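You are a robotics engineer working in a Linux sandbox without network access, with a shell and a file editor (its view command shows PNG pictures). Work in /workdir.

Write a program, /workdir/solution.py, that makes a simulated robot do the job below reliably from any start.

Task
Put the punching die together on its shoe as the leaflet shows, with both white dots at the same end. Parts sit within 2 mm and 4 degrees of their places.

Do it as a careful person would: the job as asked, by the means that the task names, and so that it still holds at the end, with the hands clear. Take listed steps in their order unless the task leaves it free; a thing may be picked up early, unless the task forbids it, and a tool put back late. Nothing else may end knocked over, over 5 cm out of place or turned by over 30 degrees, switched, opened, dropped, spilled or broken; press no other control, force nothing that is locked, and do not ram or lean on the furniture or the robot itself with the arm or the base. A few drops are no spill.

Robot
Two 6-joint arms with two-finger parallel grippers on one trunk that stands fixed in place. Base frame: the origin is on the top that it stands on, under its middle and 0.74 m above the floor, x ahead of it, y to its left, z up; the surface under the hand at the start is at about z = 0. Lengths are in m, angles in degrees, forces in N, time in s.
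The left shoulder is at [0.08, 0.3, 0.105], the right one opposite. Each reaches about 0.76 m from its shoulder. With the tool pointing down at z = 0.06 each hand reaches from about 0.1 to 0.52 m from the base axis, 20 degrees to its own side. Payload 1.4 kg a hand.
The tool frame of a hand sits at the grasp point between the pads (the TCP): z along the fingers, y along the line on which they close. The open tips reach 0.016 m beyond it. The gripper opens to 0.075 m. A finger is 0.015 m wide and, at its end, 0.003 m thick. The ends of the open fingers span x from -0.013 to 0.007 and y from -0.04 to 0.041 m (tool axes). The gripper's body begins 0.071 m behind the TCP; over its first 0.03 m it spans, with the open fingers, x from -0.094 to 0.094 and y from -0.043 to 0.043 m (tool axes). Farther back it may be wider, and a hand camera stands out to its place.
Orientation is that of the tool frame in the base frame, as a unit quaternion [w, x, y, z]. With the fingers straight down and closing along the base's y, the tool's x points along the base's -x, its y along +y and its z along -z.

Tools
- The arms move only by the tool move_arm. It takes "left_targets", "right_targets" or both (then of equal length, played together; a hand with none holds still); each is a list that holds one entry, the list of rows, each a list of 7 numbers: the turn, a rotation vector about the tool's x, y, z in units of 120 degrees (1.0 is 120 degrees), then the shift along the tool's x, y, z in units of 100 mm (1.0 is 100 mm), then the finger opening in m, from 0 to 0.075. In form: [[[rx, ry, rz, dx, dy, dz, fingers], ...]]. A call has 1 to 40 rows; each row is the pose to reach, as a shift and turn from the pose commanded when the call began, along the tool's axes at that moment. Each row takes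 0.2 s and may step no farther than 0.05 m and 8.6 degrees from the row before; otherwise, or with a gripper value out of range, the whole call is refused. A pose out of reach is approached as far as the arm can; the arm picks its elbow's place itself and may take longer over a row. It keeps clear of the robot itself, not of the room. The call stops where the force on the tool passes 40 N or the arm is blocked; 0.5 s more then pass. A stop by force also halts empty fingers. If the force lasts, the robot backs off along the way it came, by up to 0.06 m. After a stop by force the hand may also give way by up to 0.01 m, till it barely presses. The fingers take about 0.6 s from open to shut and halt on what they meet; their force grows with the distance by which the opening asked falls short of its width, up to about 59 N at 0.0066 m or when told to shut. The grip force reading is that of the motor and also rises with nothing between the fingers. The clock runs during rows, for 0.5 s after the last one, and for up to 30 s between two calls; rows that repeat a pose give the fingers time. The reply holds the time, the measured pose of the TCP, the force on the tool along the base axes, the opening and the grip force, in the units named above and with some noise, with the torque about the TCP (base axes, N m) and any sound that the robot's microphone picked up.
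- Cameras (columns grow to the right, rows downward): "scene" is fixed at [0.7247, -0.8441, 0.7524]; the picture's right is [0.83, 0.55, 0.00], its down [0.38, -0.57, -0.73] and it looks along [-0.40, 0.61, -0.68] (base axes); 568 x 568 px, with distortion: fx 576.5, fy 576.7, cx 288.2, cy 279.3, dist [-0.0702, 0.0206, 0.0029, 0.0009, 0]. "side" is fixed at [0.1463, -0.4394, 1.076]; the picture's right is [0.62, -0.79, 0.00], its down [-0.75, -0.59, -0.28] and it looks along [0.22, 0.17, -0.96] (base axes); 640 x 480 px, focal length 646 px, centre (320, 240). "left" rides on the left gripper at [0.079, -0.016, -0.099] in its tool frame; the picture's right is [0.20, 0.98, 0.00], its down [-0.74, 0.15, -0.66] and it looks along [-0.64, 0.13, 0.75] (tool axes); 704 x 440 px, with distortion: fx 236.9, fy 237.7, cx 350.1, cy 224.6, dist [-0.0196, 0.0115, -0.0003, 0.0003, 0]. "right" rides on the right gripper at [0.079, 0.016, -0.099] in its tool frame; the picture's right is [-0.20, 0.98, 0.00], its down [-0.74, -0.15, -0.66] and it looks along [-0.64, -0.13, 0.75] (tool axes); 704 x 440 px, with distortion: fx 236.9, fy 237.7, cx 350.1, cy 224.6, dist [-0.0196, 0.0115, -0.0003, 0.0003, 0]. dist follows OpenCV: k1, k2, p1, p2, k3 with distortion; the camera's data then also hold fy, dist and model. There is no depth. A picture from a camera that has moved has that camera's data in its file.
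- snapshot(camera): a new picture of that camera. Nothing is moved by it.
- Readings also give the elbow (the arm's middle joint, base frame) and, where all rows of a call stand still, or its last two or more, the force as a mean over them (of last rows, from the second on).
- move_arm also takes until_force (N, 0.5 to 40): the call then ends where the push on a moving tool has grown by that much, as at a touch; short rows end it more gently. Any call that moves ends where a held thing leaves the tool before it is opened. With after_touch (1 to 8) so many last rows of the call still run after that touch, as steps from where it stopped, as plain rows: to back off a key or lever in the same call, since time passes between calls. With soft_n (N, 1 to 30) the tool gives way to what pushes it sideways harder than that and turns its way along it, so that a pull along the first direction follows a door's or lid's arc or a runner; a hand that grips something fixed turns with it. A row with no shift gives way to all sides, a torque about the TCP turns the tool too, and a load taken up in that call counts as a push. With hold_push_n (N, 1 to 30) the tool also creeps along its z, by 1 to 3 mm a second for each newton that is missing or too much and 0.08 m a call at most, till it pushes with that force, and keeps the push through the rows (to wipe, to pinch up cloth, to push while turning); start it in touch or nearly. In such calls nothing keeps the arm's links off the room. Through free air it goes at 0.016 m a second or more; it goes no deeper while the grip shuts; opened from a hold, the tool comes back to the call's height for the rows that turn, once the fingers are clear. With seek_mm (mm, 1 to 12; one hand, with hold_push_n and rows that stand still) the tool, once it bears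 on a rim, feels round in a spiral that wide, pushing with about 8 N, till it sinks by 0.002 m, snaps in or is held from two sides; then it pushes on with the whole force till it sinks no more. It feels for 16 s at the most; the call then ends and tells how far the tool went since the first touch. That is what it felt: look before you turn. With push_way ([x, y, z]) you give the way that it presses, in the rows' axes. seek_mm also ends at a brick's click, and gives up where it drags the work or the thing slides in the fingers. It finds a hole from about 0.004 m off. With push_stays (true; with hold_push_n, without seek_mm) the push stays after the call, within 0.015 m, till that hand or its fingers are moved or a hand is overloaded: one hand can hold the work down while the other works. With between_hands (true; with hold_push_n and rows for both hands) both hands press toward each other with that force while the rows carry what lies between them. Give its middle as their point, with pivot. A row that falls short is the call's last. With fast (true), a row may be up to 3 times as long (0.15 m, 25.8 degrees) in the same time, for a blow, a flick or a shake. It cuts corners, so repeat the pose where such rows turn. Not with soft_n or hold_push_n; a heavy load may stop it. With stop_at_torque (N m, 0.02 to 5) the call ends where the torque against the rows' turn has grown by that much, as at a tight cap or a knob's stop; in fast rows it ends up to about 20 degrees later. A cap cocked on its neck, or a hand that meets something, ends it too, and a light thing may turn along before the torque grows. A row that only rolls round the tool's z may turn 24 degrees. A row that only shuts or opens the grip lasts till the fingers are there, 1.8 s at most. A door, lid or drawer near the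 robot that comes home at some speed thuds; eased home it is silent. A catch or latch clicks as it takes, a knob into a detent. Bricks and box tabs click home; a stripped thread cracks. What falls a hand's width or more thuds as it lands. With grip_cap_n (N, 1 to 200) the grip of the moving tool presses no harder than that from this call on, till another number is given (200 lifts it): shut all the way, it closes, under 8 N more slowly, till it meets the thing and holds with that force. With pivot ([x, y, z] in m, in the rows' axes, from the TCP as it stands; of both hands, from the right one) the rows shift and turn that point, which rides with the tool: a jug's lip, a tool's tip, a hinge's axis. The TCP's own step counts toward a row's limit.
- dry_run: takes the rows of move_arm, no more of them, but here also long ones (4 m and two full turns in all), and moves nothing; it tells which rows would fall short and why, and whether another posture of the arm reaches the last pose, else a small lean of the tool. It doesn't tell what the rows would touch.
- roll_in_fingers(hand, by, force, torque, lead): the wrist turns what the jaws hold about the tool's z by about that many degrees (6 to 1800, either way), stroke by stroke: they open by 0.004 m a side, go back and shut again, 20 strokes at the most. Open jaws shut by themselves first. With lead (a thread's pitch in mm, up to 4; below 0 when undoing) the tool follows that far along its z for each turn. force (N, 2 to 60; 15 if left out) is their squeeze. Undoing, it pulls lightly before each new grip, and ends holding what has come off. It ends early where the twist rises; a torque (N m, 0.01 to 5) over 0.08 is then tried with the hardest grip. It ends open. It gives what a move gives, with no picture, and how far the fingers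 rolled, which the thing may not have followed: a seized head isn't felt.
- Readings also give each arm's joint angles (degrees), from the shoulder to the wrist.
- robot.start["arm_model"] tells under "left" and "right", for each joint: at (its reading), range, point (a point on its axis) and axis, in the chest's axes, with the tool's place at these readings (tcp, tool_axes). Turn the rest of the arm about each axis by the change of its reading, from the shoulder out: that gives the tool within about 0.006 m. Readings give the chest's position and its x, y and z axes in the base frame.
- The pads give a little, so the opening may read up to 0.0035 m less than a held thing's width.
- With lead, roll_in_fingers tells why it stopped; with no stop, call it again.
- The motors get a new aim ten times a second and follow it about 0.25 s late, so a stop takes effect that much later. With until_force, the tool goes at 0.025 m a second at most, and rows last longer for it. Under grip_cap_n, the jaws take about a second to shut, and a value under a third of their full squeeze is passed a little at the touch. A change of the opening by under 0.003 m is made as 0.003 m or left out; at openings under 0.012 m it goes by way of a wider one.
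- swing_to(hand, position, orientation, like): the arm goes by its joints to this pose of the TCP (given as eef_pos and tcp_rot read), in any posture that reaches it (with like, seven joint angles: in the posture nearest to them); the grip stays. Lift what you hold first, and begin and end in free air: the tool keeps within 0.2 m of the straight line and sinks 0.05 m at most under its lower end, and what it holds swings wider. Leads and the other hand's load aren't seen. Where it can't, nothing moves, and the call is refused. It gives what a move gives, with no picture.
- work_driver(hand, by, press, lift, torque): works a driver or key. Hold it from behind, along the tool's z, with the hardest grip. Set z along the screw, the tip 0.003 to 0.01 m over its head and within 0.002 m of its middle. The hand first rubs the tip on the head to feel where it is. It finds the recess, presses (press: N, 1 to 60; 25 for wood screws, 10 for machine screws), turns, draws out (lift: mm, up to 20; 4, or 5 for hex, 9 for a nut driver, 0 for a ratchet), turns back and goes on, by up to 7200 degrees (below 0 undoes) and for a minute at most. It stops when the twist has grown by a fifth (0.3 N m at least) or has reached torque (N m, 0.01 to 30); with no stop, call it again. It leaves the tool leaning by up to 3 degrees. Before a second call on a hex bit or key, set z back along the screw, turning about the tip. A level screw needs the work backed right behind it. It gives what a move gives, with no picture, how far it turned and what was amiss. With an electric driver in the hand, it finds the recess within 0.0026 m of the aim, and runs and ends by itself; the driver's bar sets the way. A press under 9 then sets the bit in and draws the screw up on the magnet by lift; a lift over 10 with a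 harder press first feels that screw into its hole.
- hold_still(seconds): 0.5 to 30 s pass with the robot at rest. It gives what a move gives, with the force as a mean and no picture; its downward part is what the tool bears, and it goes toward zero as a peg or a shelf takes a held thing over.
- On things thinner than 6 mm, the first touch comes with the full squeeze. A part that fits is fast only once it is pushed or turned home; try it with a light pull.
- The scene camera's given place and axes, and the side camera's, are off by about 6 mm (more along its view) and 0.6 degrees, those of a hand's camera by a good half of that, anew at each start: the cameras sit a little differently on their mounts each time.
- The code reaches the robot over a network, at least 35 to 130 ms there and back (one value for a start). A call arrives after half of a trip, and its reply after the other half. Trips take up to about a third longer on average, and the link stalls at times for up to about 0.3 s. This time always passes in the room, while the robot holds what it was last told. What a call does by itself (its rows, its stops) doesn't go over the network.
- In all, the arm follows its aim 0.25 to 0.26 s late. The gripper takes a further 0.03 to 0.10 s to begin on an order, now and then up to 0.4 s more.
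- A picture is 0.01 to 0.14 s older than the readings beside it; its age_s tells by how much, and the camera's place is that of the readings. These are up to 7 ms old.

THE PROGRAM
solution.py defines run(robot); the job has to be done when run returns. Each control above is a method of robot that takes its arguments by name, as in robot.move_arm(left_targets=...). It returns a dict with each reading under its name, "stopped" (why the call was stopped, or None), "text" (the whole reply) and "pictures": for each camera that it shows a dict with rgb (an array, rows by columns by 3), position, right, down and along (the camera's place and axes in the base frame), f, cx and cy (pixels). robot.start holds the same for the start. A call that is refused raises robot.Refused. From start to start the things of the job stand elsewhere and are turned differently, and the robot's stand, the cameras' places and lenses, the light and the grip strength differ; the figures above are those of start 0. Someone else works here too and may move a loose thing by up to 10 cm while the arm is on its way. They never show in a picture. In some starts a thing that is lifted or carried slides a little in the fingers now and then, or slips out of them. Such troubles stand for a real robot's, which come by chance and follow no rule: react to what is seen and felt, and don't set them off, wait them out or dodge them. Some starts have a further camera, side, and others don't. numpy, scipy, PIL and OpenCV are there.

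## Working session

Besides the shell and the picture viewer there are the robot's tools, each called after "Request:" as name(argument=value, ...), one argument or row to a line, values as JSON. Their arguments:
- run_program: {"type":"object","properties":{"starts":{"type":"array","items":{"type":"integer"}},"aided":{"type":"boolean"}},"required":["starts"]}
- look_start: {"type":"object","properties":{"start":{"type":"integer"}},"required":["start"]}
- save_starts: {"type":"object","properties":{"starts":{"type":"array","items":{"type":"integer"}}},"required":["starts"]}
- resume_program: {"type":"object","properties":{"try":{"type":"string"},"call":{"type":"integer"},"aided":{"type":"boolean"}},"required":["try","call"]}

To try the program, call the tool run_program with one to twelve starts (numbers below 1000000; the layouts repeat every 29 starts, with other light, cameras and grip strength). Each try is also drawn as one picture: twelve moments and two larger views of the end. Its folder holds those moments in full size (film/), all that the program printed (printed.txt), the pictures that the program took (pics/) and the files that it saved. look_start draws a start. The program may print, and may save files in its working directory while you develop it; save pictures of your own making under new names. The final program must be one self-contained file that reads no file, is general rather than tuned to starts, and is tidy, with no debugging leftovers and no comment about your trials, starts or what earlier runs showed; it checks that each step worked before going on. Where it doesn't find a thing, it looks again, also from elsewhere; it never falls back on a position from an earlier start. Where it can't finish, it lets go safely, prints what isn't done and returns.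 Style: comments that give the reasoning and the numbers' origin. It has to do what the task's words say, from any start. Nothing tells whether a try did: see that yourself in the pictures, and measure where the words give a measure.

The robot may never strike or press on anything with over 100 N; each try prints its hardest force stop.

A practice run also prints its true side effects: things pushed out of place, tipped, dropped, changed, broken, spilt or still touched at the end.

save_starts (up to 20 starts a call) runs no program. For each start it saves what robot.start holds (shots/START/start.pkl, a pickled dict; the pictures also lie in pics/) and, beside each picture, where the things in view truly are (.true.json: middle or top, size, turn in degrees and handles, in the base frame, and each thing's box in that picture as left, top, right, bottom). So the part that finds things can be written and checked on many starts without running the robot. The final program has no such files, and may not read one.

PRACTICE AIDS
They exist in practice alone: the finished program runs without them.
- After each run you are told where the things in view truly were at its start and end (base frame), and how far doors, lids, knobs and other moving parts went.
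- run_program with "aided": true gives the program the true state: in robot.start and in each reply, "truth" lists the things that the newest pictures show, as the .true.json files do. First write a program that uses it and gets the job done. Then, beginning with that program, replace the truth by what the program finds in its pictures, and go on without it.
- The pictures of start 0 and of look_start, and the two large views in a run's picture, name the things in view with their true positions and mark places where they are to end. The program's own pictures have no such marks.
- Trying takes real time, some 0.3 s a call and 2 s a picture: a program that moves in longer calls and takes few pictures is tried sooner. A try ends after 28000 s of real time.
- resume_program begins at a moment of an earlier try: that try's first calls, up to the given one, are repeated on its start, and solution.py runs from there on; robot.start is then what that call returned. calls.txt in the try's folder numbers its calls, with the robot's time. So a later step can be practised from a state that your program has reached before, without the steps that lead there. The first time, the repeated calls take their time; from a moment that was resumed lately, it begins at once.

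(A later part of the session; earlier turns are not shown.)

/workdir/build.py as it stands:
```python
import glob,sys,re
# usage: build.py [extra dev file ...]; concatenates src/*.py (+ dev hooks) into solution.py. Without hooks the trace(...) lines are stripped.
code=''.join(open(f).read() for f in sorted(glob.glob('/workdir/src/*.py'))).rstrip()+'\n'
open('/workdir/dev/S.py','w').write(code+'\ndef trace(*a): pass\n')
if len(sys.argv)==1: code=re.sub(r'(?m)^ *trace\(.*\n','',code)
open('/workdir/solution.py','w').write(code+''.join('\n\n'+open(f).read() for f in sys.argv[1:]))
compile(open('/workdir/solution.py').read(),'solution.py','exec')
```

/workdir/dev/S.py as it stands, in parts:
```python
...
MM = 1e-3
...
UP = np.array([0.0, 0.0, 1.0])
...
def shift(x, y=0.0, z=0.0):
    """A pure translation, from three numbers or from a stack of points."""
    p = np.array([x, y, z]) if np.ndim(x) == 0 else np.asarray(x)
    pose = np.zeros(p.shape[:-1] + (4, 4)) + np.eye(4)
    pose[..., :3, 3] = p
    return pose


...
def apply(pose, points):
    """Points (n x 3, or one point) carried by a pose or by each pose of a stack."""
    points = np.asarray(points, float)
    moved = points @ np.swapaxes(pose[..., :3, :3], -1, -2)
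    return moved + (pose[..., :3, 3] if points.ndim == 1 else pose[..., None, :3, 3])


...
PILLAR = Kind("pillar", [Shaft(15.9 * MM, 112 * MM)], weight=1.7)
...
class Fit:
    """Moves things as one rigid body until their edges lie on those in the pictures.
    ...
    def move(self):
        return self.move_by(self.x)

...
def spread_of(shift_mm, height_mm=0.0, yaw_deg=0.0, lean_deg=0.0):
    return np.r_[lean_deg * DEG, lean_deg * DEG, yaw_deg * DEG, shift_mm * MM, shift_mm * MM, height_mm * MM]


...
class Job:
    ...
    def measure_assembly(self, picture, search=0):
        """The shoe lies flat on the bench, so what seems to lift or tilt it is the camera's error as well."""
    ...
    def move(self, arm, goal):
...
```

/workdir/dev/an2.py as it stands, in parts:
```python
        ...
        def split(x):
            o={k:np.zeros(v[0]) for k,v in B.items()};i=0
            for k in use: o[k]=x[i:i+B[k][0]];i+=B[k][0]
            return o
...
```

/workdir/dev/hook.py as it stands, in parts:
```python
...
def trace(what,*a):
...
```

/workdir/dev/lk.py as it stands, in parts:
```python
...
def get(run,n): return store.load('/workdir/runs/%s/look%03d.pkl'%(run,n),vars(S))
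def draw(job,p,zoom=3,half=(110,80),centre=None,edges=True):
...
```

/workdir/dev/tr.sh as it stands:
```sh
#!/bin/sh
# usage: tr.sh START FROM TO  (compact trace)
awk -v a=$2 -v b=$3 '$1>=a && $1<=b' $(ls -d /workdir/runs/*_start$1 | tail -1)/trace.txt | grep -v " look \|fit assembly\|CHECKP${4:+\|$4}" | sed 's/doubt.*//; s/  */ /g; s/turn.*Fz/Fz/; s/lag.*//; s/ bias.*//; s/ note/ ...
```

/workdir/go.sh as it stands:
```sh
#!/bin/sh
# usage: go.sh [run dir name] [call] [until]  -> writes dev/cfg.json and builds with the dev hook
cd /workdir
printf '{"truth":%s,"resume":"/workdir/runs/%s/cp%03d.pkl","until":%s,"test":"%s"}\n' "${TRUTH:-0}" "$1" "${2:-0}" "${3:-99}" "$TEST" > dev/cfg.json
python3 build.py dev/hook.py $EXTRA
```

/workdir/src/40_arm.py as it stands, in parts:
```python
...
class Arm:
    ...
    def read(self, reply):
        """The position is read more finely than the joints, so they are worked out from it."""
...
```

```bash
cd /workdir && dev/tr.sh 409 400 440 'search' | cut -c1-200 | head -70; cat dev/lk.py
```

```text
400 fit best 0 of 1 large punch sup 0.86 n 57 x [0.0 0.2 -0.0] [0.5 0.0 -0.5] -0.16 
400 proud -0.5 lean 0.2 support 0.86
400 fit earlier red spring sup 0.78 n 29 x [0.1 -0.5 0.0] [-0.1 0.3 0.0] -0.14 
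400 fit earlier yellow spring sup 0.84 n 29 x [-0.1 -0.0 -0.0] [0.6 0.2 0.0] -0.18 
400 fit earlier small punch sup 0.65 n 46 x [0.3 -0.2 0.0] [-0.1 -0.1 -0.1] -0.15 
400 PLAN top plate 0 at [0.41 -0.03] right cost 0.0 pitch 10 drop 0 t 884
401 travel right [37 37 62 66 -1 1] err [1.3 1.4 0.2]
402 fit loose top plate sup 0.65 n 279 x [-0.0 -0.0 0.1] [1.8 0.5 -0.5] 0.02 
403 down z61.1 rtz [0.1 0.8 -1.1] Fz 2
404 glide z32.8 rtz [-0.5 0.9 0.3] Fz 2
405 push z27.8 rtz [0.9 -0.0 1.1] Fz 3
406 width 19.4 of 20.0
407 fit loose top plate sup 0.67 n 245  [0.1 -0.2 -0.2] -0.02 
407 held off (tool axes) [-0.0 -0.2 0.1] [-2.2 0.2 -0.4]
408 glide z46.7 rtz [-0.2 -0.4 0.6] Fz -8
409 travel right [32 16 71 79 -1 2] err [1.5 0.6 0.2]
410 inhand 0 top plate [0.0 -0.7 -0.1] [-0.1 0.1 0.1] ev [163 159 153 151 143] sup 0.82 n 245
411 down z122.0 rtz [1.2 0.6 -0.8] Fz 0
412 inhand 0 top plate [-0.0 -0.2 -0.1] [-0.2 0.1 0.1] ev [162 158 150 147 140] sup 0.81 n 245
413 down z120.5 rtz [-0.2 -0.0 0.0] Fz 0
414 push z115.5 rtz [0.8 0.3 0.7] Fz -5
415 push z110.0 rtz [-0.2 0.6 5.1] Fz 11
415 aside 1.1
415 try 0 offset [0. 0.] tried [0.51 0.68] deep 1.9
416 inhand 0 top plate [0.0 -0.2 -0.0] [-0.0 0.1 0.0] ev [160 148 148 150 138] sup 0.80 n 245
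416 depth [ 0.58 -0.32] off [0.75 0.62 0.77 0.65]
417 down z122.0 rtz [0.0 0.3 -0.5] Fz -5
418 inhand 0 top plate [0.0 -0.1 0.0] [-0.1 0.0 0.1] ev [156 144 144 146 134] sup 0.79 n 245
419 down z120.5 rtz [1.3 -0.1 -0.4] Fz -6
420 push z115.5 rtz [-0.5 0.3 1.3] Fz 2
421 push z110.0 rtz [-0.2 2.4 4.3] Fz 6
421 aside 2.2
421 try 1 offset [-0.45 -0.3 ] tried [-1.04 -0.36] deep 2.7
422 inhand 0 top plate [0.5 -0.1 0.1] [0.0 0.1 0.0] ev [159 147 147 149 137] sup 0.80 n 245
422 depth [0.66 2.99] off [-0.87 2.37 -1.16 2.09]
423 down z122.0 rtz [1.2 0.9 -0.0] Fz -9
424 inhand 0 top plate [-0.1 0.0 0.1] [-0.0 -0.0 -0.0] ev [159 147 147 149 137] sup 0.80 n 245
425 down z120.5 rtz [1.0 0.2 0.3] Fz -8
426 push z115.5 rtz [-0.9 -0.1 1.2] Fz 1
427 push z110.0 rtz [-0.7 2.3 4.2] Fz 8
427 aside 2.3
427 try 2 offset [ 0.15 -0.3 ] tried [-0.63 -0.85] deep 2.8
428 inhand 0 top plate [0.3 -0.0 0.1] [0.0 0.1 0.0] ev [160 148 148 150 138] sup 0.80 n 245
428 depth [0.47 2.36] off [-0.54 2.38 -1.14 1.78]
429 down z122.0 rtz [-0.6 0.0 -0.1] Fz -4
430 inhand 0 top plate [-0.2 -0.0 0.1] [-0.0 -0.1 -0.1] ev [161 148 148 150 137] sup 0.81 n 245
431 down z120.5 rtz [0.1 -1.5 0.5] Fz -1
432 down z120.5 rtz [-0.2 0.7 -0.4] Fz 0
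433 push z115.5 rtz [-0.6 0.0 1.4] Fz 1
434 push z110.0 rtz [-0.9 1.2 4.9] Fz 9
434 aside 1.3
434 try 3 offset [0.6 0. ] tried [ 0.11 -0.28] deep 2.1
435 inhand 0 top plate [0.2 0.0 0.0] [0.0 0.0 0.0] ev [158 146 146 148 136] sup 0.80 n 245
435 depth [0.66 1.07] off [0.34 1.29 0.16 1.1 ]
436 down z122.0 rtz [-1.0 0.5 0.9] Fz -8
437 inhand 0 top plate [-0.2 -0.0 0.1] [-0.0 -0.1 -0.0] ev [162 150 150 152 138] sup 0.81 n 245
438 down z120.5 rtz [-0.3 -0.0 0.4] Fz -6
439 push z115.5 rtz [-0.3 -0.1 1.5] Fz 4
440 push z110.0 rtz [-0.5 -0.4 5.8] Fz 6
440 aside 0.4
440 try 4 offset [1.5 0.45] tried [1.31 0.25] deep 1.2
import sys,glob;sys.path[:0]=['/workdir','/workdir/dev']
import S,store
from S import *
np.set_printoptions(precision=2,suppress=True,linewidth=200)
def get(run,n): return store.load('/workdir/runs/%s/look%03d.pkl'%(run,n),vars(S))
def draw(job,p,zoom=3,half=(110,80),centre=None,edges=True):
    c=p.project(apply(p.tool,PAD+[0,0,.015]) if centre is None else centre);x0,y0=np.clip((c-half).astype(int),0,[704-2*half[0],440-2*half[1]])
    im=cv2.resize(p.rgb[y0:y0+2*half[1],x0:x0+2*half[0]],None,fx=zoom,fy=zoom,interpolation=cv2.INTER_CUBIC)
    im=(255*(im/255.)**.75).astype(np.uint8)
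    for t in job.bench.things if edges else []:
        if t.kind is LEAFLET: continue
        pts,_=visible_edges(t,p,job.bench.things)
        for u,v in (p.project(pts[::2])-[x0,y0]+.5)*zoom-.5: cv2.circle(im,(int(u*8),int(v*8)),6,(0,255,0) if t is not p.arm.held else (255,0,255),-1,cv2.LINE_AA,3)
    return im[::-1,::-1]
if __name__=='__main__':
    a=[x for x in sys.argv[2:] if x.isdigit()];z=2 if len(a)>2 else 3;h=(110,80)
    if 'wide' in sys.argv: z,h=1,(352,220)
    ims=[draw(*get(sys.argv[1],int(n))[:2],zoom=z,half=h,edges='plain' not in sys.argv) for n in a]
    k=3 if z==2 else 2
    if len(ims)>k: ims+=[ims[0]*0]*(-len(ims)%k)
    cv2.imwrite('/workdir/v/a.png',np.vstack([np.hstack(ims[i:i+k]) for i in range(0,len(ims),k)])[...,::-1])
```

```bash
cd /workdir && ./go.sh none 0 && cat > dev/pl1.py <<'EOF'
import sys,glob,re,os
from lk import *
def leans(run,n):
    job,p=get(run,n)[:2]
    out=[]
    job.measure_assembly(p)
    for seat in job.seats:
        if seat.kind is PILLAR:
            t=seat.thing
            anchor=shift(0,0,10*MM)@seat.pose
            fit=Fit([t],[p],spread_of(0.1,0.1,0,0.8),job.bench.things,anchor,reaches=(4,2.5,1.5))
            top=apply(inverse(job.shoe.pose)@fit.move@t.pose,PILLAR.height*UP)-[seat.x,0,0]
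            out.append('[%5.1f %5.1f] sup %.2f n %3d dbt %.2f %.2f'%(top[0]/MM,top[1]/MM,fit.support,fit.count,fit.doubt[1]*107,fit.doubt[0]*107))
    print(run,n,p.arm.held.kind.name if p.arm.held else None,' | '.join(out))
if __name__=='__main__':
    for a in sys.argv[1:]:
        s,ns=a.split(':');run=os.path.basename(sorted(glob.glob('/workdir/runs/*_start'+s))[-1])
        for n in ns.split(','): leans(run,int(n))
EOF
cd dev && ls ../runs/031_start409/look* | sed 's/.*look//; s/.pkl//' | awk '$1>=150 && $1<=520' | tr '\n' ' '; python3 pl1.py 409:410,412,416,418,422,424,428,430,435,437
```

```text
152 156 158 168 171 173 178 181 183 197 199 204 207 209 223 225 230 233 235 239 241 245 255 258 263 267 269 274 280 283 288 292 294 298 300 304 306 310 312 316 322 324 329 332 334 343 349 355 367 369 374 377 379 388 400 402 407 410 412 416 418 422 424 428 430 435 437 441 443 447 449 453 455 459 461 465 467 471 473 477 479 483 484 488 496 501 504 506 510 512 516 518 031_start409 410 top plate [ -0.3  -0.2] sup 0.47 n  20 dbt 0.39 0.49 | [ -1.1   1.5] sup 0.44 n  12 dbt 1.20 0.97
031_start409 412 top plate [ -0.3  -0.1] sup 0.52 n   9 dbt 0.83 1.30 | [ -0.9   1.1] sup 0.48 n   7 dbt 1.26 1.08
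031_start409 416 top plate [ -0.6  -0.3] sup 0.55 n   6 dbt 0.86 1.31 | [ -0.7   0.9] sup 0.31 n   7 dbt 1.27 1.07
031_start409 418 top plate [ -0.3  -0.2] sup 0.44 n   7 dbt 0.89 1.32 | [ -0.7   1.0] sup 0.00 n   0 dbt 1.28 1.04
031_start409 422 top plate [ -1.2  -0.7] sup 0.41 n   7 dbt 0.92 1.31 | [ -0.6   0.8] sup 0.00 n   0 dbt 1.30 1.12
031_start409 424 top plate [ -0.7  -0.4] sup 0.46 n  10 dbt 0.85 1.29 | [ -0.6   0.9] sup 0.43 n   7 dbt 1.25 1.02
031_start409 428 top plate [ -1.3  -0.8] sup 0.42 n   8 dbt 0.89 1.31 | [  0.1  -0.1] sup 0.17 n   6 dbt 1.39 1.30
031_start409 430 top plate [ -0.9  -0.5] sup 0.38 n   8 dbt 0.91 1.30 | [ -0.6   0.8] sup 0.40 n   6 dbt 1.28 1.07
031_start409 435 top plate [ -1.1  -0.6] sup 0.39 n   7 dbt 0.94 1.32 | [  0.1  -0.1] sup 0.15 n   6 dbt 1.40 1.31
031_start409 437 top plate [ -1.2  -0.7] sup 0.42 n   7 dbt 0.90 1.29 | [ -0.7   1.0] sup 0.38 n   8 dbt 1.26 1.04
```

```bash
cd /workdir/dev && python3 pl1.py 409:255,258,263,283,288,332,334,343,379,388,400 && python3 - <<'EOF'
from lk import *
ims=[draw(*get('031_start409',n)[:2],zoom=2,half=(200,100),edges=e) for n,e in ((410,False),(400,True))]
cv2.imwrite('/workdir/v/a.png',np.vstack(ims)[...,::-1])
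EOF
```

```text
031_start409 255 None [ -0.0   1.7] sup 0.57 n  62 dbt 0.43 0.27 | [ -1.0   0.7] sup 0.57 n  58 dbt 0.14 0.14Traceback (most recent call last):
  File "/workdir/dev/pl1.py", line 18, in <module>
    for n in ns.split(','): leans(run,int(n))
                            ~~~~~^^^^^^^^^^^^
  File "/workdir/dev/pl1.py", line 6, in leans
    job.measure_assembly(p)
    ~~~~~~~~~~~~~~~~~~~~^^^
  File "/workdir/dev/S.py", line 1973, in measure_assembly
    raise Missing(self.shoe)
S.Missing: the shoe is not where it was
```

View /workdir/v/a.png

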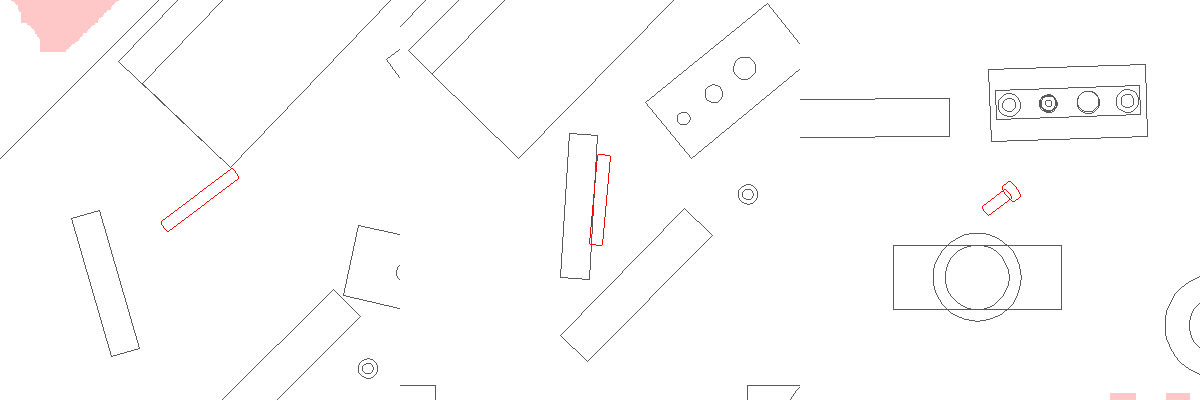

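```bash
cd /workdir/dev && sed -i 's/^    job.measure_assembly(p)/    try: job.measure_assembly(p)\n    except Missing: return/' pl1.py && python3 pl1.py 409:225,230,233,235,239,241,245,255,263,267,269,274,280,288,292,316,322,324,329,332,334,343,349,367,369,374,377,379,388,400 ; python3 - <<'EOF'
from lk import *
ims=[draw(*get('031_start409',n)[:2],zoom=2,half=(200,100),edges=e) for n,e in ((410,False),(400,True))]
cv2.imwrite('/workdir/v/a.png',np.vstack(ims)[...,::-1])
EOF
```

```text
031_start409 233 stripper plate [ -0.0  -0.0] sup 0.00 n   0 dbt 1.49 1.49 | [ -0.0   0.0] sup 0.00 n   0 dbt 1.49 1.49
031_start409 235 stripper plate [ -0.0  -0.0] sup 0.00 n   0 dbt 1.49 1.49 | [ -0.0   0.0] sup 0.00 n   0 dbt 1.49 1.49
031_start409 239 stripper plate [ -0.0  -0.0] sup 0.00 n   0 dbt 1.49 1.49 | [  0.0   0.0] sup 0.00 n   0 dbt 1.49 1.49
031_start409 241 stripper plate [ -0.0  -0.0] sup 0.00 n   0 dbt 1.49 1.49 | [  0.0   0.0] sup 0.00 n   0 dbt 1.49 1.49
031_start409 245 stripper plate [ -0.0  -0.0] sup 0.00 n   0 dbt 1.49 1.49 | [  0.0   0.0] sup 0.00 n   0 dbt 1.49 1.49
031_start409 255 None [ -0.0   1.7] sup 0.57 n  62 dbt 0.43 0.27 | [ -1.0   0.7] sup 0.57 n  58 dbt 0.14 0.14
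031_start409 267 red spring [ -0.3   0.3] sup 0.50 n  97 dbt 0.18 0.24 | [ -2.4   0.3] sup 0.40 n  81 dbt 0.28 0.26
031_start409 269 red spring [ -0.3   0.1] sup 0.52 n 104 dbt 0.17 0.25 | [ -2.8  -0.1] sup 0.48 n  89 dbt 0.32 0.29
031_start409 274 red spring [ -0.5   0.6] sup 0.42 n 108 dbt 0.17 0.33 | [ -2.4  -0.1] sup 0.48 n  85 dbt 0.33 0.30
031_start409 280 None [ -0.5   0.6] sup 0.52 n  97 dbt 0.17 0.24 | [ -2.0   0.5] sup 0.47 n  79 dbt 0.28 0.28
031_start409 292 yellow spring [ -0.1   0.2] sup 0.50 n  91 dbt 0.27 0.33 | [ -2.5  -0.4] sup 0.54 n  41 dbt 0.37 0.49
031_start409 316 yellow spring [  0.7  -0.4] sup 0.42 n  95 dbt 0.31 0.40 | [ -1.9   1.2] sup 0.71 n  17 dbt 0.78 1.23
031_start409 322 None [ -0.2   0.6] sup 0.52 n  88 dbt 0.26 0.30 | [ -2.8   0.5] sup 0.60 n  42 dbt 0.34 0.44
031_start409 324 None [ -0.9   1.5] sup 0.35 n  70 dbt 0.27 0.53 | [  0.0   0.0] sup 0.00 n   0 dbt 1.49 1.49
031_start409 329 None [ -0.1   0.6] sup 0.26 n  27 dbt 0.45 0.94 | [  0.0   0.0] sup 0.00 n   0 dbt 1.49 1.49
031_start409 332 small punch [ -1.4   1.8] sup 0.39 n  79 dbt 0.19 0.24 | [ -1.4   1.7] sup 0.52 n  65 dbt 0.33 0.27
031_start409 334 small punch [ -1.3   1.9] sup 0.44 n  80 dbt 0.19 0.23 | [ -1.7   1.6] sup 0.57 n  69 dbt 0.33 0.27
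031_start409 343 small punch [ -1.4   1.9] sup 0.53 n  97 dbt 0.15 0.21 | [ -1.1   2.1] sup 0.60 n  74 dbt 0.36 0.28
031_start409 349 small punch [ -1.4   1.9] sup 0.54 n  96 dbt 0.15 0.21 | [ -1.1   1.9] sup 0.60 n  74 dbt 0.35 0.28
031_start409 367 None [ -1.2   1.4] sup 0.43 n  78 dbt 0.19 0.24 | [ -2.0   1.1] sup 0.59 n  65 dbt 0.32 0.26
031_start409 369 None [ -2.0  -0.7] sup 0.53 n  58 dbt 0.26 0.66 | [  0.0   0.0] sup 0.00 n   0 dbt 1.49 1.49
031_start409 374 None [ -1.9   0.3] sup 0.53 n  62 dbt 0.28 1.11 | [  0.0   0.0] sup 0.00 n   0 dbt 1.49 1.49
031_start409 377 large punch [ -1.1   1.5] sup 0.51 n  77 dbt 0.19 0.21 | [ -2.1   1.0] sup 0.53 n  76 dbt 0.24 0.25
031_start409 379 large punch [ -1.1   1.4] sup 0.51 n  81 dbt 0.19 0.21 | [ -2.0   1.0] sup 0.54 n  79 dbt 0.23 0.25
031_start409 388 large punch [ -1.1   1.4] sup 0.52 n  88 dbt 0.18 0.21 | [ -2.4   0.9] sup 0.63 n  63 dbt 0.24 0.24
031_start409 400 None [ -1.0   1.3] sup 0.50 n  78 dbt 0.19 0.21 | [ -2.1   1.0] sup 0.51 n  76 dbt 0.24 0.26
```

View /workdir/v/a.png

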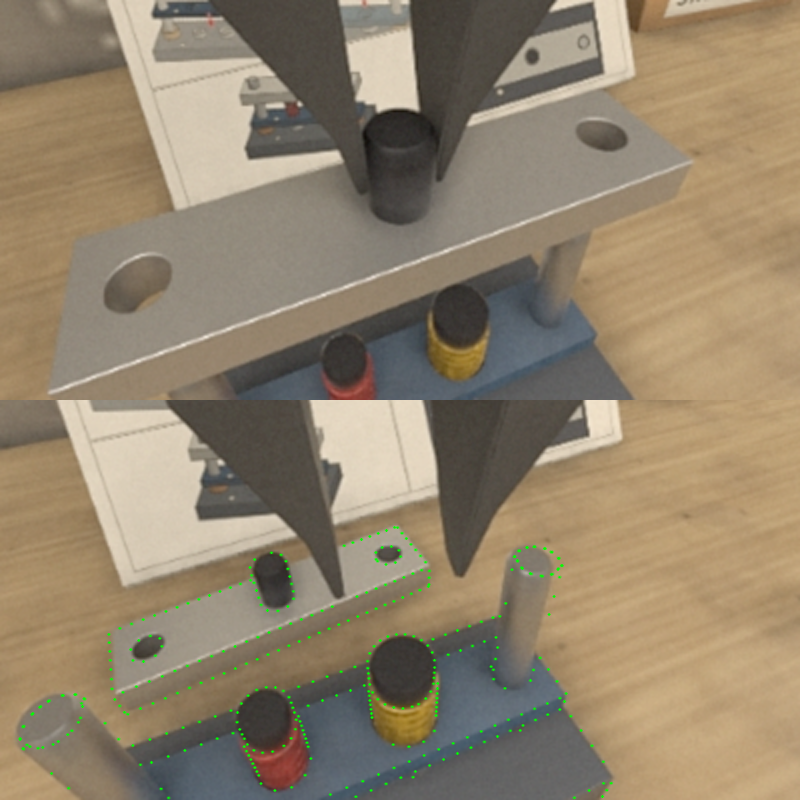

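```bash
cd /workdir/dev && sed -n '/^class Shaft/,/^class /p' ../src/20_solids.py; cat > pl2.py <<'EOF'
import sys,glob,re,os
from lk import *
def tops(run,n):
    job,p=get(run,n)[:2]
    try: job.measure_assembly(p)
    except Missing: return None
    out=[];cs=[]
    for seat in job.seats:
        if seat.kind is PILLAR and seat.thing:
            t=seat.thing
            anchor=shift(0,0,10*MM)@seat.pose
            fit=Fit([t],[p],spread_of(0.1,0.1,0,0.8),job.bench.things,anchor,reaches=(4,2.5,1.5))
            out+=list((apply(fit.move@t.pose,PILLAR.height*UP)-apply(seat.pose,PILLAR.height*UP))[:2]/MM);cs.append((round(fit.support,2),fit.count))
    return np.array(out),cs
for d in sorted(glob.glob('/workdir/runs/0%s_start*'%sys.argv[1])):
    run=os.path.basename(d);L=open(d+'/trace.txt').read().split('\n')
    for kind in ('stripper plate','top plate'):
        last=None;on=False;tries=[]
        for l in L:
            w=l.split()
            if not w or not w[0].isdigit(): continue
            if 'proud' in l and not on: last=int(w[0])
            if 'PLAN '+kind in l: on=True
            if on and 'depth' in l and 'off' in l: tries.append(np.array([float(x) for x in re.findall(r'-?\d+\.\d*(?:e-?\d+)?',l.split('depth')[1])]))
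            if on and ('proud' in l or 'TROUBLE' in l) and tries: break
        if not tries: continue
        try: r=tops(run,last)
        except Exception as e: print(run,e);continue
        print(run[4:],kind[:3],'tops',np.round(r[0],1),[c[1] for c in r[1]],'tries',len(tries),'last off',np.round(tries[-1][2:],1),'d',np.round(tries[-1][:2],1))
EOF
python3 pl2.py 31
```

```text
class Shaft(Cylinder):
    """A long polished cylinder with ends bevelled by a millimetre."""

    def __init__(self, diameter, length):
        super().__init__(diameter, 0, length, MM)

    def edges(self, eye):
        """Its sides and foot mirror what is round them and are faint. So a quarter of each side will do, and its top counts twice."""
        starts, ends = super().edges(eye)
        side = norm(ends - starts) > self.r
        dashes = starts[side] + (ends - starts)[side] * (np.arange(12)[:, None] + [0.375, 0.625]).T[..., None, None] / 12
        rim = circle(self.r - MM, self.z1)
        top, near = ~side & (starts[:, 2] > self.z1 / 2), (rim[:, :2] @ eye[:2] > 0) & (eye[2] > self.z1)
        return [np.vstack([outline[~side], dash.reshape(-1, 3), outline[top], face[near], face[near]])
                for outline, dash, face in zip((starts, ends), dashes, (rim, np.roll(rim, -1, 0)))]


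start406 str tops [-0.   0.   0.2 -0.2] [0, 91] tries 1 last off [ 0.3 -0.9  0.5 -0.7] d [ 9.5 10. ]
start407 str tops [ 0.2  0.2 -0.2  0.1] [58, 80] tries 1 last off [-0.8  1.  -1.   0.7] d [6.5 6.3]
start407 top tops [ 0.9 -0.3 -0.2 -0.4] [64, 80] tries 1 last off [ 0.1 -0.1  0.  -0.2] d [7.9 8. ]
start408 str tops [ 0.  -0.  -0.2  0.1] [0, 80] tries 1 last off [-0.4 -0.1 -0.9 -0.8] d [7.3 6.6]
start408 top tops [-0.  -0.2 -0.8  0.2] [84, 30] tries 1 last off [0.3 0.4 0.4 0.4] d [6.8 6.6]
start409 str tops [ 0.  -0.  -0.4  0.2] [25, 76] tries 2 last off [0.8 1.1 0.3 0.5] d [6.  5.9]
start409 top tops [ 0.2  1.6 -0.8  2.2] [78, 76] tries 12 last off [2.1 1.  2.2 1.1] d [ 0.4 -0.6]
start410 str tops [ 0.   0.  -0.2 -0.1] [0, 74] tries 1 last off [-0.4 -0.3 -0.5 -0.4] d [7.3 7.9]
start410 top tops [ 0.  -0.3 -0.1 -0.6] [77, 47] tries 1 last off [0.3 0.3 0.2 0.1] d [6.9 6.2]
start412 str tops [0.  0.  1.2 0.8] [0, 94] tries 2 last off [-0.8  0.7 -0.3  0.6] d [6.5 6.3]
start412 top tops [ 0.3 -0.5 -0.2 -0.2] [80, 68] tries 1 last off [ 0.  -0.7  1.2 -1. ] d [7.2 6.8]
start414 str tops [-0.5  0.  -0.1  0.1] [54, 83] tries 1 last off [-0.2  0.2 -0.2  0.2] d [6.2 6.5]
start414 top tops [-0.4 -0.1  0.6 -0.1] [58, 86] tries 1 last off [-0.  -0.4 -0.1 -0.9] d [7.  7.1]
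start415 str tops [-0.  -0.   0.1  0.1] [0, 86] tries 1 last off [ 0.4 -1.5  0.4 -1.4] d [7.1 7.1]
start415 top tops [-0.   0.1 -0.3  0.4] [70, 42] tries 1 last off [-0.2 -0.3 -0.5 -0.5] d [8.1 7.6]
```

```bash
cd /workdir/dev && grep -h "note.*try \|note.*depth" ../runs/031_start409/trace.txt | awk '$1>410' | sed 's/  */ /g; s/note//; s/offset.*tried//; s/off \[.*//' | paste - - | awk '{$1="";print}' | sed 's/\(\.[0-9]\)[0-9]*/\1/g; s/ [0-9]* depth//' | cut -c1-60 | head -60 | paste - - ; python3 pl1.py 409:496,501,589,594,683,688,777,1057,1150,1185,1278 
```

```text
 try 0 [0.5 0.6] deep 1.9 [ 0.5 -0.3]	 try 1 [-1.0 -0.3] deep 2.7 [0.6 2.9]
 try 2 [-0.6 -0.8] deep 2.8 [0.4 2.3]	 try 3 [ 0.1 -0.2] deep 2.1 [0.6 1.0]
 try 4 [1.3 0.2] deep 1.2 [ 0.5 -0.2]	 try 5 [-0.6 0.3] deep 2.2 [0.3 0.7]
 try 6 [-2.3 -1.3] deep 1.3 [ 0.3 -0.4]	 try 7 [2.6 0.6] deep 1.5 [ 0.3 -0.4]
 try 8 [0.8 0.8] deep 1.9 [ 0.5 -0.4]	 try 9 [ 1.4 -1.2] deep 1.7 [ 0.5 -0.5]
 try 10 [-1.7 -0.4] deep 2.3 [0.5 2.4]	 try 11 [1.6 0.7] deep 2.0 [ 0.3 -0.5]
 try 0 [-0.1 0.7] deep 3.6 [0.3 4.2]	 try 1 [ 0.1 -0.2] deep 2.1 [ 0.7 -0.2]
 try 2 [-0.9 -0.5] deep 2.0 [0.5 1.0]	 try 3 [1. 0.5] deep 1.6 [ 0.8 -0.3]
 try 4 [-1.6 -0.2] deep 2.0 [0.5 1.2]	 try 5 [1.3 0.3] deep 1.6 [ 0.7 -0.5]
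 try 6 [ 1.2 -1.5] deep 1.7 [ 0.5 -0.5 ]	 try 7 [-0.2 -0.0] deep 2.2 [1.0 1.4]
 try 8 [2.6 1. ] deep 1.5 [ 0.8 -0.2]	 try 9 [-2.1 -0.7] deep 1.9 [ 0.7 -0.4]
 try 10 [ 0.7 -0.0] deep 1.6 [ 0.7 -0.4]	 try 11 [-2.1 2.2] deep 2.6 [0.4 2.9 ]
 try 0 [-0.7 0.5] deep 3.1 [0.6 5.0]	 try 1 [-0.2 0.3] deep 2.1 [0.5 1.1]
 try 2 [ 0.1 -0.7] deep 2.4 [0.6 2.7]	 try 3 [1.3 0.2] deep 1.3 [ 0.5 -0.7]
 try 4 [-1.6 -1.3 ] deep 2.6 [0.4 0.8]	 try 5 [-1.8 -0.4] deep 2.2 [0.1 1.1]
 try 6 [0.8 1.1] deep 1.4 [ 0.8 -0.3 ]	 try 7 [-0.2 -1.6] deep 1.5 [ 0.1 -0.5 ]
 try 8 [2.4 0.2] deep 1.4 [ 0.2 -0.6]	 try 9 [-0.4 -0.1] deep 2.2 [0.3 1.7]
 try 10 [ 1. -0.6] deep 1.3 [ 0.9 -0.5]	 try 11 [-2.1 0.8] deep 2.6 [0.7 1.7]
 try 0 [ 0.4 -0.5] deep 3.5 [0.6 3.6 ]	 try 1 [-0.1 -0.4] deep 2.3 [0.4 1.3]
 try 2 [ 0.9 -0.1] deep 3.1 [0.4 3.3]	 try 3 [-0.9 0.0] deep 2.2 [0.3 1.2]
 try 4 [0.8 0.4] deep 2.4 [0.3 1.6]	 try 5 [-0.9 -0.7] deep 1.5 [0.1 0.7]
 try 6 [ 2.6 -0.0] deep 1.4 [ 0.4 -1.0]	 try 7 [0.3 1. ] deep 2.6 [0.7 1.8]
 try 8 [-1.8 -0.2] deep 2.1 [0.6 1.3]	 try 9 [2.1 1.1] deep 1.9 [ 0.4 -0.4]
 try 10 [-1.3 -1.0] deep 1.3 [ 0.7 -0.4]	 try 11 [-0.2 1. ] deep 2.5 [0.9 1.5]
 try 0 [-0.0 0.8] deep 3.1 [0.4 2.8]	 try 1 [-0.3 0. ] deep 2.6 [0.3 3.0]
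 try 2 [ 0.6 -0.5] deep 2.6 [0.2 2.9 ]	 try 3 [-1.0 -0.6 ] deep 2.2 [0.0 0.9]
 try 4 [0.9 0.4] deep 1.9 [0.1 0.7]	 try 5 [-1.4 0.3] deep 1.6 [0.0 0.5]
 try 6 [2.4 0.1] deep 1.3 [ 0.7 -0.4]	 try 7 [-2.1 -1.0] deep 1.5 [ 1. -0.5]
 try 8 [0.5 0.8] deep 2.3 [1. 1.7]	 try 9 [-0.3 -0.5] deep 2.9 [0.8 1.7]
 try 10 [2.2 1.5] deep 1.7 [ 0.6 -0.4]	 try 11 [ 2.4 -0.9] deep 1.1 [ 0.4 -0.6]
031_start409 496 None [  0.5  -1.0] sup 0.28 n  61 dbt 0.30 0.71 | [ -0.7   0.3] sup 0.67 n  10 dbt 0.74 1.40
031_start409 501 None [  0.6   0.6] sup 0.36 n  67 dbt 0.41 1.06 | [  0.0   0.0] sup 0.00 n   0 dbt 1.49 1.49
031_start409 589 None [ -1.7  -0.0] sup 0.46 n  62 dbt 0.28 0.55 | [ -0.8   0.3] sup 0.67 n  12 dbt 0.69 1.40
031_start409 594 None [ -1.6  -0.1] sup 0.45 n  66 dbt 0.40 1.06 | [  0.0   0.0] sup 0.00 n   0 dbt 1.49 1.49
031_start409 683 None [ -1.7  -0.0] sup 0.42 n  60 dbt 0.30 0.56 | [ -0.3   0.2] sup 0.74 n  11 dbt 0.72 1.40
031_start409 688 None [ -1.5  -0.1] sup 0.46 n  65 dbt 0.39 1.05 | [  0.0   0.0] sup 0.00 n   0 dbt 1.49 1.49
031_start409 777 None [ -1.6   0.2] sup 0.45 n  62 dbt 0.26 0.55 | [ -0.2   0.1] sup 0.66 n  11 dbt 0.73 1.40
031_start409 1057 None [ -1.5   0.0] sup 0.47 n  62 dbt 0.29 0.56 | [ -0.2   0.1] sup 0.71 n  11 dbt 0.69 1.40
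031_start409 1150 None [ -1.5   0.1] sup 0.50 n  60 dbt 0.29 0.56 | [ -0.4   0.1] sup 0.66 n  10 dbt 0.74 1.40
031_start409 1185 None [ -1.5  -0.4] sup 0.49 n  60 dbt 0.28 0.55 | [  0.5  -0.2] sup 0.63 n  12 dbt 0.72 1.40
031_start409 1278 None [ -2.2  -0.1] sup 0.50 n  61 dbt 0.28 0.55 | [ -0.6   0.2] sup 0.65 n  12 dbt 0.71 1.40
```

```bash
cd /workdir/runs/031_start409 && ls | grep -v "look\|mark\|^cp" ; ls film pics | head -40 | tr '\n' ' '; cat printed.txt | tail -5; cd ../../dev; python3 - <<'EOF'
from lk import *
ims=[]
for n in (400,589,683,1185):
    job,p=get('031_start409',n)[:2]
    job.measure_assembly(p)
    s=[s for s in job.seats if s.kind is PILLAR][0]
    ims.append(draw(job,p,zoom=3,half=(50,70),centre=apply(s.pose,0.075*UP)))
cv2.imwrite('/workdir/v/a.png',np.hstack(ims)[...,::-1])
EOF
```

```text
calls.txt
film
film.png
pics
printed.txt
rgb00389183.npy
rgb007566bd.npy
rgb01c41d25.npy
rgb01ceb729.npy
rgb02c7afe2.npy
rgb030f5fea.npy
rgb03216355.npy
rgb03f5906b.npy
rgb04f03b5e.npy
rgb050fab48.npy
rgb06abd399.npy
rgb074ff7a2.npy
rgb078a94e7.npy
rgb07e3f708.npy
rgb08d08fcb.npy
rgb08f32c5e.npy
rgb09cd9165.npy
rgb0a0391d3.npy
rgb0b08ca66.npy
rgb0bdcd55a.npy
rgb0c56def8.npy
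rgb0d7c3775.npy
rgb0e369a29.npy
rgb0e9e95f9.npy
rgb0f657f4a.npy
rgb0f6d238b.npy
rgb126678ec.npy
rgb129de611.npy
rgb131d502b.npy
rgb1325254b.npy
rgb13d10675.npy
rgb146706e7.npy
rgb1474f1ea.npy
rgb14f62a2b.npy
rgb158cce4c.npy
rgb165523d3.npy
rgb17872b53.npy
rgb1a0ae0d7.npy
rgb1a7579f4.npy
rgb1ad0d19d.npy
rgb1b4aa734.npy
rgb1c2d23ae.npy
rgb1c420e9f.npy
rgb1d286365.npy
rgb1deb7c19.npy
rgb1defd8db.npy
rgb1e5dbd06.npy
rgb1e804c75.npy
rgb1eb9e55a.npy
rgb1f6a34d2.npy
rgb1f818347.npy
rgb1f873300.npy
rgb1fc83330.npy
rgb2155af45.npy
rgb2233559c.npy
rgb22bfeeaf.npy
rgb238131fb.npy
rgb25887438.npy
rgb26b265bf.npy
rgb272a5838.npy
rgb2797136d.npy
rgb28a90adf.npy
rgb28addfbc.npy
rgb29213ce5.npy
rgb29b3c0e6.npy
rgb29d4663e.npy
rgb2a5b5ff2.npy
rgb2ac7a775.npy
rgb2b1bfda5.npy
rgb2ba21706.npy
rgb2be4cd3e.npy
rgb2d38e3ca.npy
rgb2dcbb323.npy
rgb2e0133b2.npy
rgb2e4f0f84.npy
rgb2f2b8c5f.npy
rgb2f7f5bdf.npy
rgb30534237.npy
rgb314aaf94.npy
rgb326a7650.npy
rgb328bdbaf.npy
rgb3311793d.npy
rgb358462b0.npy
rgb3678e635.npy
rgb37e8791b.npy
rgb387deaaf.npy
rgb391537ca.npy
rgb3a807b53.npy
rgb3b758458.npy
rgb3ba2d10b.npy
rgb3c1a788e.npy
rgb3d07e371.npy
rgb3d4be6ec.npy
rgb3fd7768a.npy
rgb3fd78d5c.npy
rgb40fa4c30.npy
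rgb41388bde.npy
rgb42bddd8f.npy
rgb44196512.npy
rgb44650f13.npy
rgb447583e7.npy
rgb447c8f54.npy
rgb451a0f53.npy
rgb45334d05.npy
rgb45c077a0.npy
rgb45e68359.npy
rgb476b8076.npy
rgb47d36172.npy
rgb49468c3b.npy
rgb49590af6.npy
rgb499f35ec.npy
rgb49b2aa5d.npy
rgb49f1a995.npy
rgb4a75d959.npy
rgb4aadd38e.npy
rgb4b08448e.npy
rgb4b0a414b.npy
rgb4cee4006.npy
rgb4dba9990.npy
rgb4e6096c6.npy
rgb51306f6f.npy
rgb5139c74c.npy
rgb5199d67b.npy
rgb51dd9afe.npy
rgb51f2bf69.npy
rgb529cf025.npy
rgb52d07122.npy
rgb5315acae.npy
rgb533b9a35.npy
rgb534bcb88.npy
rgb5408d58f.npy
rgb54226470.npy
rgb545c2bde.npy
rgb54c951e1.npy
rgb55726fce.npy
rgb55a058ea.npy
rgb564b63dc.npy
rgb566e21b5.npy
rgb569ab692.npy
rgb56cb92c9.npy
rgb57608cc5.npy
rgb57728661.npy
rgb5781b0e6.npy
rgb57f22d63.npy
rgb581513af.npy
rgb58464723.npy
rgb58f137ab.npy
rgb58f92ba1.npy
rgb59ac7966.npy
rgb5a6653c6.npy
rgb5aa00acb.npy
rgb5b17f983.npy
rgb5cbb6336.npy
rgb5cdd2221.npy
rgb5d38ff51.npy
rgb5e784fae.npy
rgb5ea9c0b1.npy
rgb5f5f7113.npy
rgb6162e726.npy
rgb61a1875f.npy
rgb6221aff7.npy
rgb62b27c28.npy
rgb64093041.npy
rgb6481c2ba.npy
rgb64ec72da.npy
rgb6507e930.npy
rgb65698c18.npy
rgb65e8c533.npy
rgb66c825f6.npy
rgb66cf90e8.npy
rgb67486a59.npy
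rgb68a5069b.npy
rgb69ae1b2b.npy
rgb6a958f5d.npy
rgb6afdb1d9.npy
rgb6b3dfb51.npy
rgb6c082f36.npy
rgb6c929f86.npy
rgb6d5949f0.npy
rgb6e62464c.npy
rgb6e9209ce.npy
rgb70ef0133.npy
rgb7208f04d.npy
rgb72845ead.npy
rgb73267a05.npy
rgb736b18b2.npy
rgb7380cfa8.npy
rgb752fb8c0.npy
rgb7704d583.npy
rgb777f17d1.npy
rgb779eb54e.npy
rgb77d5d578.npy
rgb78992f71.npy
rgb789fd207.npy
rgb79bf7aac.npy
rgb7a4cade1.npy
rgb7a7fc2cf.npy
rgb7abde9ce.npy
rgb7baa53b4.npy
rgb7bd4fbeb.npy
rgb7c08cdf4.npy
rgb7c5254bf.npy
rgb7c5ee865.npy
rgb7cd56ced.npy
rgb7d40daf7.npy
rgb7e1450be.npy
rgb7e6e2826.npy
rgb7f660696.npy
rgb7f88e110.npy
rgb7fa9b8b2.npy
rgb8101efbe.npy
rgb8138587b.npy
rgb8145c35a.npy
rgb81c806f4.npy
rgb822ac182.npy
rgb82581664.npy
rgb82aa6bea.npy
rgb833b60cd.npy
rgb84d8e714.npy
rgb85e0f304.npy
rgb8621d8cb.npy
rgb8689791a.npy
rgb86c91044.npy
rgb8710aa50.npy
rgb876b6d80.npy
rgb878e7bcd.npy
rgb881dfaf0.npy
rgb8937e4a6.npy
rgb894ec673.npy
rgb89af3505.npy
rgb8a11eba4.npy
rgb8a15d9fb.npy
rgb8b608c13.npy
rgb8c116dc7.npy
rgb8c17de7c.npy
rgb8e0796a3.npy
rgb8e175261.npy
rgb8f5c39f1.npy
rgb9084aada.npy
rgb9141f32b.npy
rgb91637a14.npy
rgb91902552.npy
rgb91a0df26.npy
rgb91d56e8a.npy
rgb91f87dc4.npy
rgb9261b30c.npy
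rgb934ee9f8.npy
rgb9398de9b.npy
rgb940014a1.npy
rgb94bee220.npy
rgb955d0462.npy
rgb9575ff95.npy
rgb9609258c.npy
rgb984ebc73.npy
rgb991eadf8.npy
rgb99c03fa3.npy
rgb9b74dad9.npy
rgb9b84aaf2.npy
rgb9bcbdd6e.npy
rgb9be3f8bf.npy
rgb9c18bd7a.npy
rgb9c3be318.npy
rgb9c4b8ad1.npy
rgb9c7c60f2.npy
rgb9c7e0591.npy
rgb9cb5ffc4.npy
rgb9dbaaa34.npy
rgb9e515c51.npy
rgba02f320c.npy
rgba0adb024.npy
rgba13a7e49.npy
rgba36c6303.npy
rgba3ae0555.npy
rgba4ef8147.npy
rgba5068211.npy
rgba506e16c.npy
rgba524f057.npy
rgba5ce06cc.npy
rgba76a75e4.npy
rgba81770af.npy
rgba8306059.npy
rgba837364e.npy
rgba886e3b9.npy
rgba8d33c76.npy
rgba9fbb4e0.npy
rgbaaf061a7.npy
rgbab959f23.npy
rgbab9b44ed.npy
rgbac25e5e0.npy
rgbac85f23c.npy
rgbacb7b4b2.npy
rgbae0419cc.npy
rgbaef235f2.npy
rgbaef5d434.npy
rgbaf03397c.npy
rgbaf202236.npy
rgbaffa96b1.npy
rgbb1879ebe.npy
rgbb1d42295.npy
rgbb1e5f214.npy
rgbb32173be.npy
rgbb34374ff.npy
rgbb3a4dd89.npy
rgbb42da21a.npy
rgbb4528f60.npy
rgbb49b8341.npy
rgbb4bb8df1.npy
rgbb780a6a2.npy
rgbb8e44015.npy
rgbba20113b.npy
rgbba364564.npy
rgbbc0c22ea.npy
rgbbc319dd9.npy
rgbbcc127ac.npy
rgbbd6c54f6.npy
rgbbdd851a0.npy
rgbbfaef3a8.npy
rgbbfd5aa9d.npy
rgbc1224185.npy
rgbc13a6bb5.npy
rgbc2156bd3.npy
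rgbc2589004.npy
rgbc27e4037.npy
rgbc35d4090.npy
rgbc424b7a5.npy
rgbc4b93f41.npy
rgbc4d25e3e.npy
rgbc4dfb42e.npy
rgbc4fd652b.npy
rgbc68dec09.npy
rgbc6ed5b2d.npy
rgbc73caf0a.npy
rgbc848ce75.npy
rgbc8574c51.npy
rgbc88af946.npy
rgbc9002b65.npy
rgbc90dd346.npy
rgbcab2b8ba.npy
rgbcae7ec5f.npy
rgbcb12c620.npy
rgbcb29f6b1.npy
rgbcb2ba29f.npy
rgbccb54bf5.npy
rgbccc6b859.npy
rgbcd2f9aac.npy
rgbcd72f4e9.npy
rgbcef863f9.npy
rgbcf86b1e3.npy
rgbd189d892.npy
rgbd1b2512c.npy
rgbd23aa11b.npy
rgbd3f97126.npy
rgbd4460240.npy
rgbd456ff55.npy
rgbd48fc322.npy
rgbd48fdab3.npy
rgbd49244aa.npy
rgbd4efc3d0.npy
rgbd518547f.npy
rgbd59d47a6.npy
rgbd695f028.npy
rgbd69f7d7c.npy
rgbd8e679c8.npy
rgbda2a92a4.npy
rgbda873677.npy
rgbdb29e179.npy
rgbdb38ac57.npy
rgbdc75fc67.npy
rgbdc7605cb.npy
rgbdca7ee45.npy
rgbddb49922.npy
rgbde6bdba9.npy
rgbde9c32af.npy
rgbdfc7689f.npy
rgbe0ae4801.npy
rgbe0b7ca6e.npy
rgbe23c4ba2.npy
rgbe2db99fa.npy
rgbe43c7556.npy
rgbe52828e0.npy
rgbe7158a17.npy
rgbe767a4eb.npy
rgbe857e8f0.npy
rgbe8a8902b.npy
rgbeace6d63.npy
rgbec7fc587.npy
rgbecfdcaf7.npy
rgbee97fe85.npy
rgbef0aa405.npy
rgbef37d463.npy
rgbef6df5a5.npy
rgbef887603.npy
rgbefa181d9.npy
rgbf1311e62.npy
rgbf22ef891.npy
rgbf266a9b1.npy
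rgbf2ac1be9.npy
rgbf2cbd3b4.npy
rgbf2ef0800.npy
rgbf3343d59.npy
rgbf49c2b96.npy
rgbf5a8d810.npy
rgbf5b815a9.npy
rgbf767aadc.npy
rgbf7e3b72e.npy
rgbf805e3a2.npy
rgbf8365c45.npy
rgbf925c962.npy
rgbfa92d1a7.npy
rgbfb0060e6.npy
rgbfb26f01d.npy
rgbfc02b6a1.npy
rgbfc5f5923.npy
rgbfca6780a.npy
rgbfcefc0f4.npy
rgbfd3eddcf.npy
rgbfddb1538.npy
rgbfe50313d.npy
rgbff614374.npy
rgbff83f36a.npy
rgbffe1a242.npy
rgbffee365e.npy
solution.py
steers.pkl
trace.txt
film: 00_0s.png 01_83s.png 02_156s.png 03_317s.png 04_493s.png 05_835s.png 06_1030s.png 07_1420s.png 08_1751s.png 09_2395s.png 10_2801s.png 11_3235s.png  pics: 000_left.json 000_left.png 000_right.json 000_right.png 000_scene.json 000_scene.png 000_side.json 000_side.png 005_right.json 005_right.png 007_right.json 007_right.png 010_right.json 010_right.png 012_right.json 012_right.png 015_right.json 015_right.png 019_right.json 019_right.png 022_right.json 022_right.png 024_right.json 024_right.png 027_right.json Not done: it has taken three times as long as it should
calls 1464 real 7439 MB 572
```

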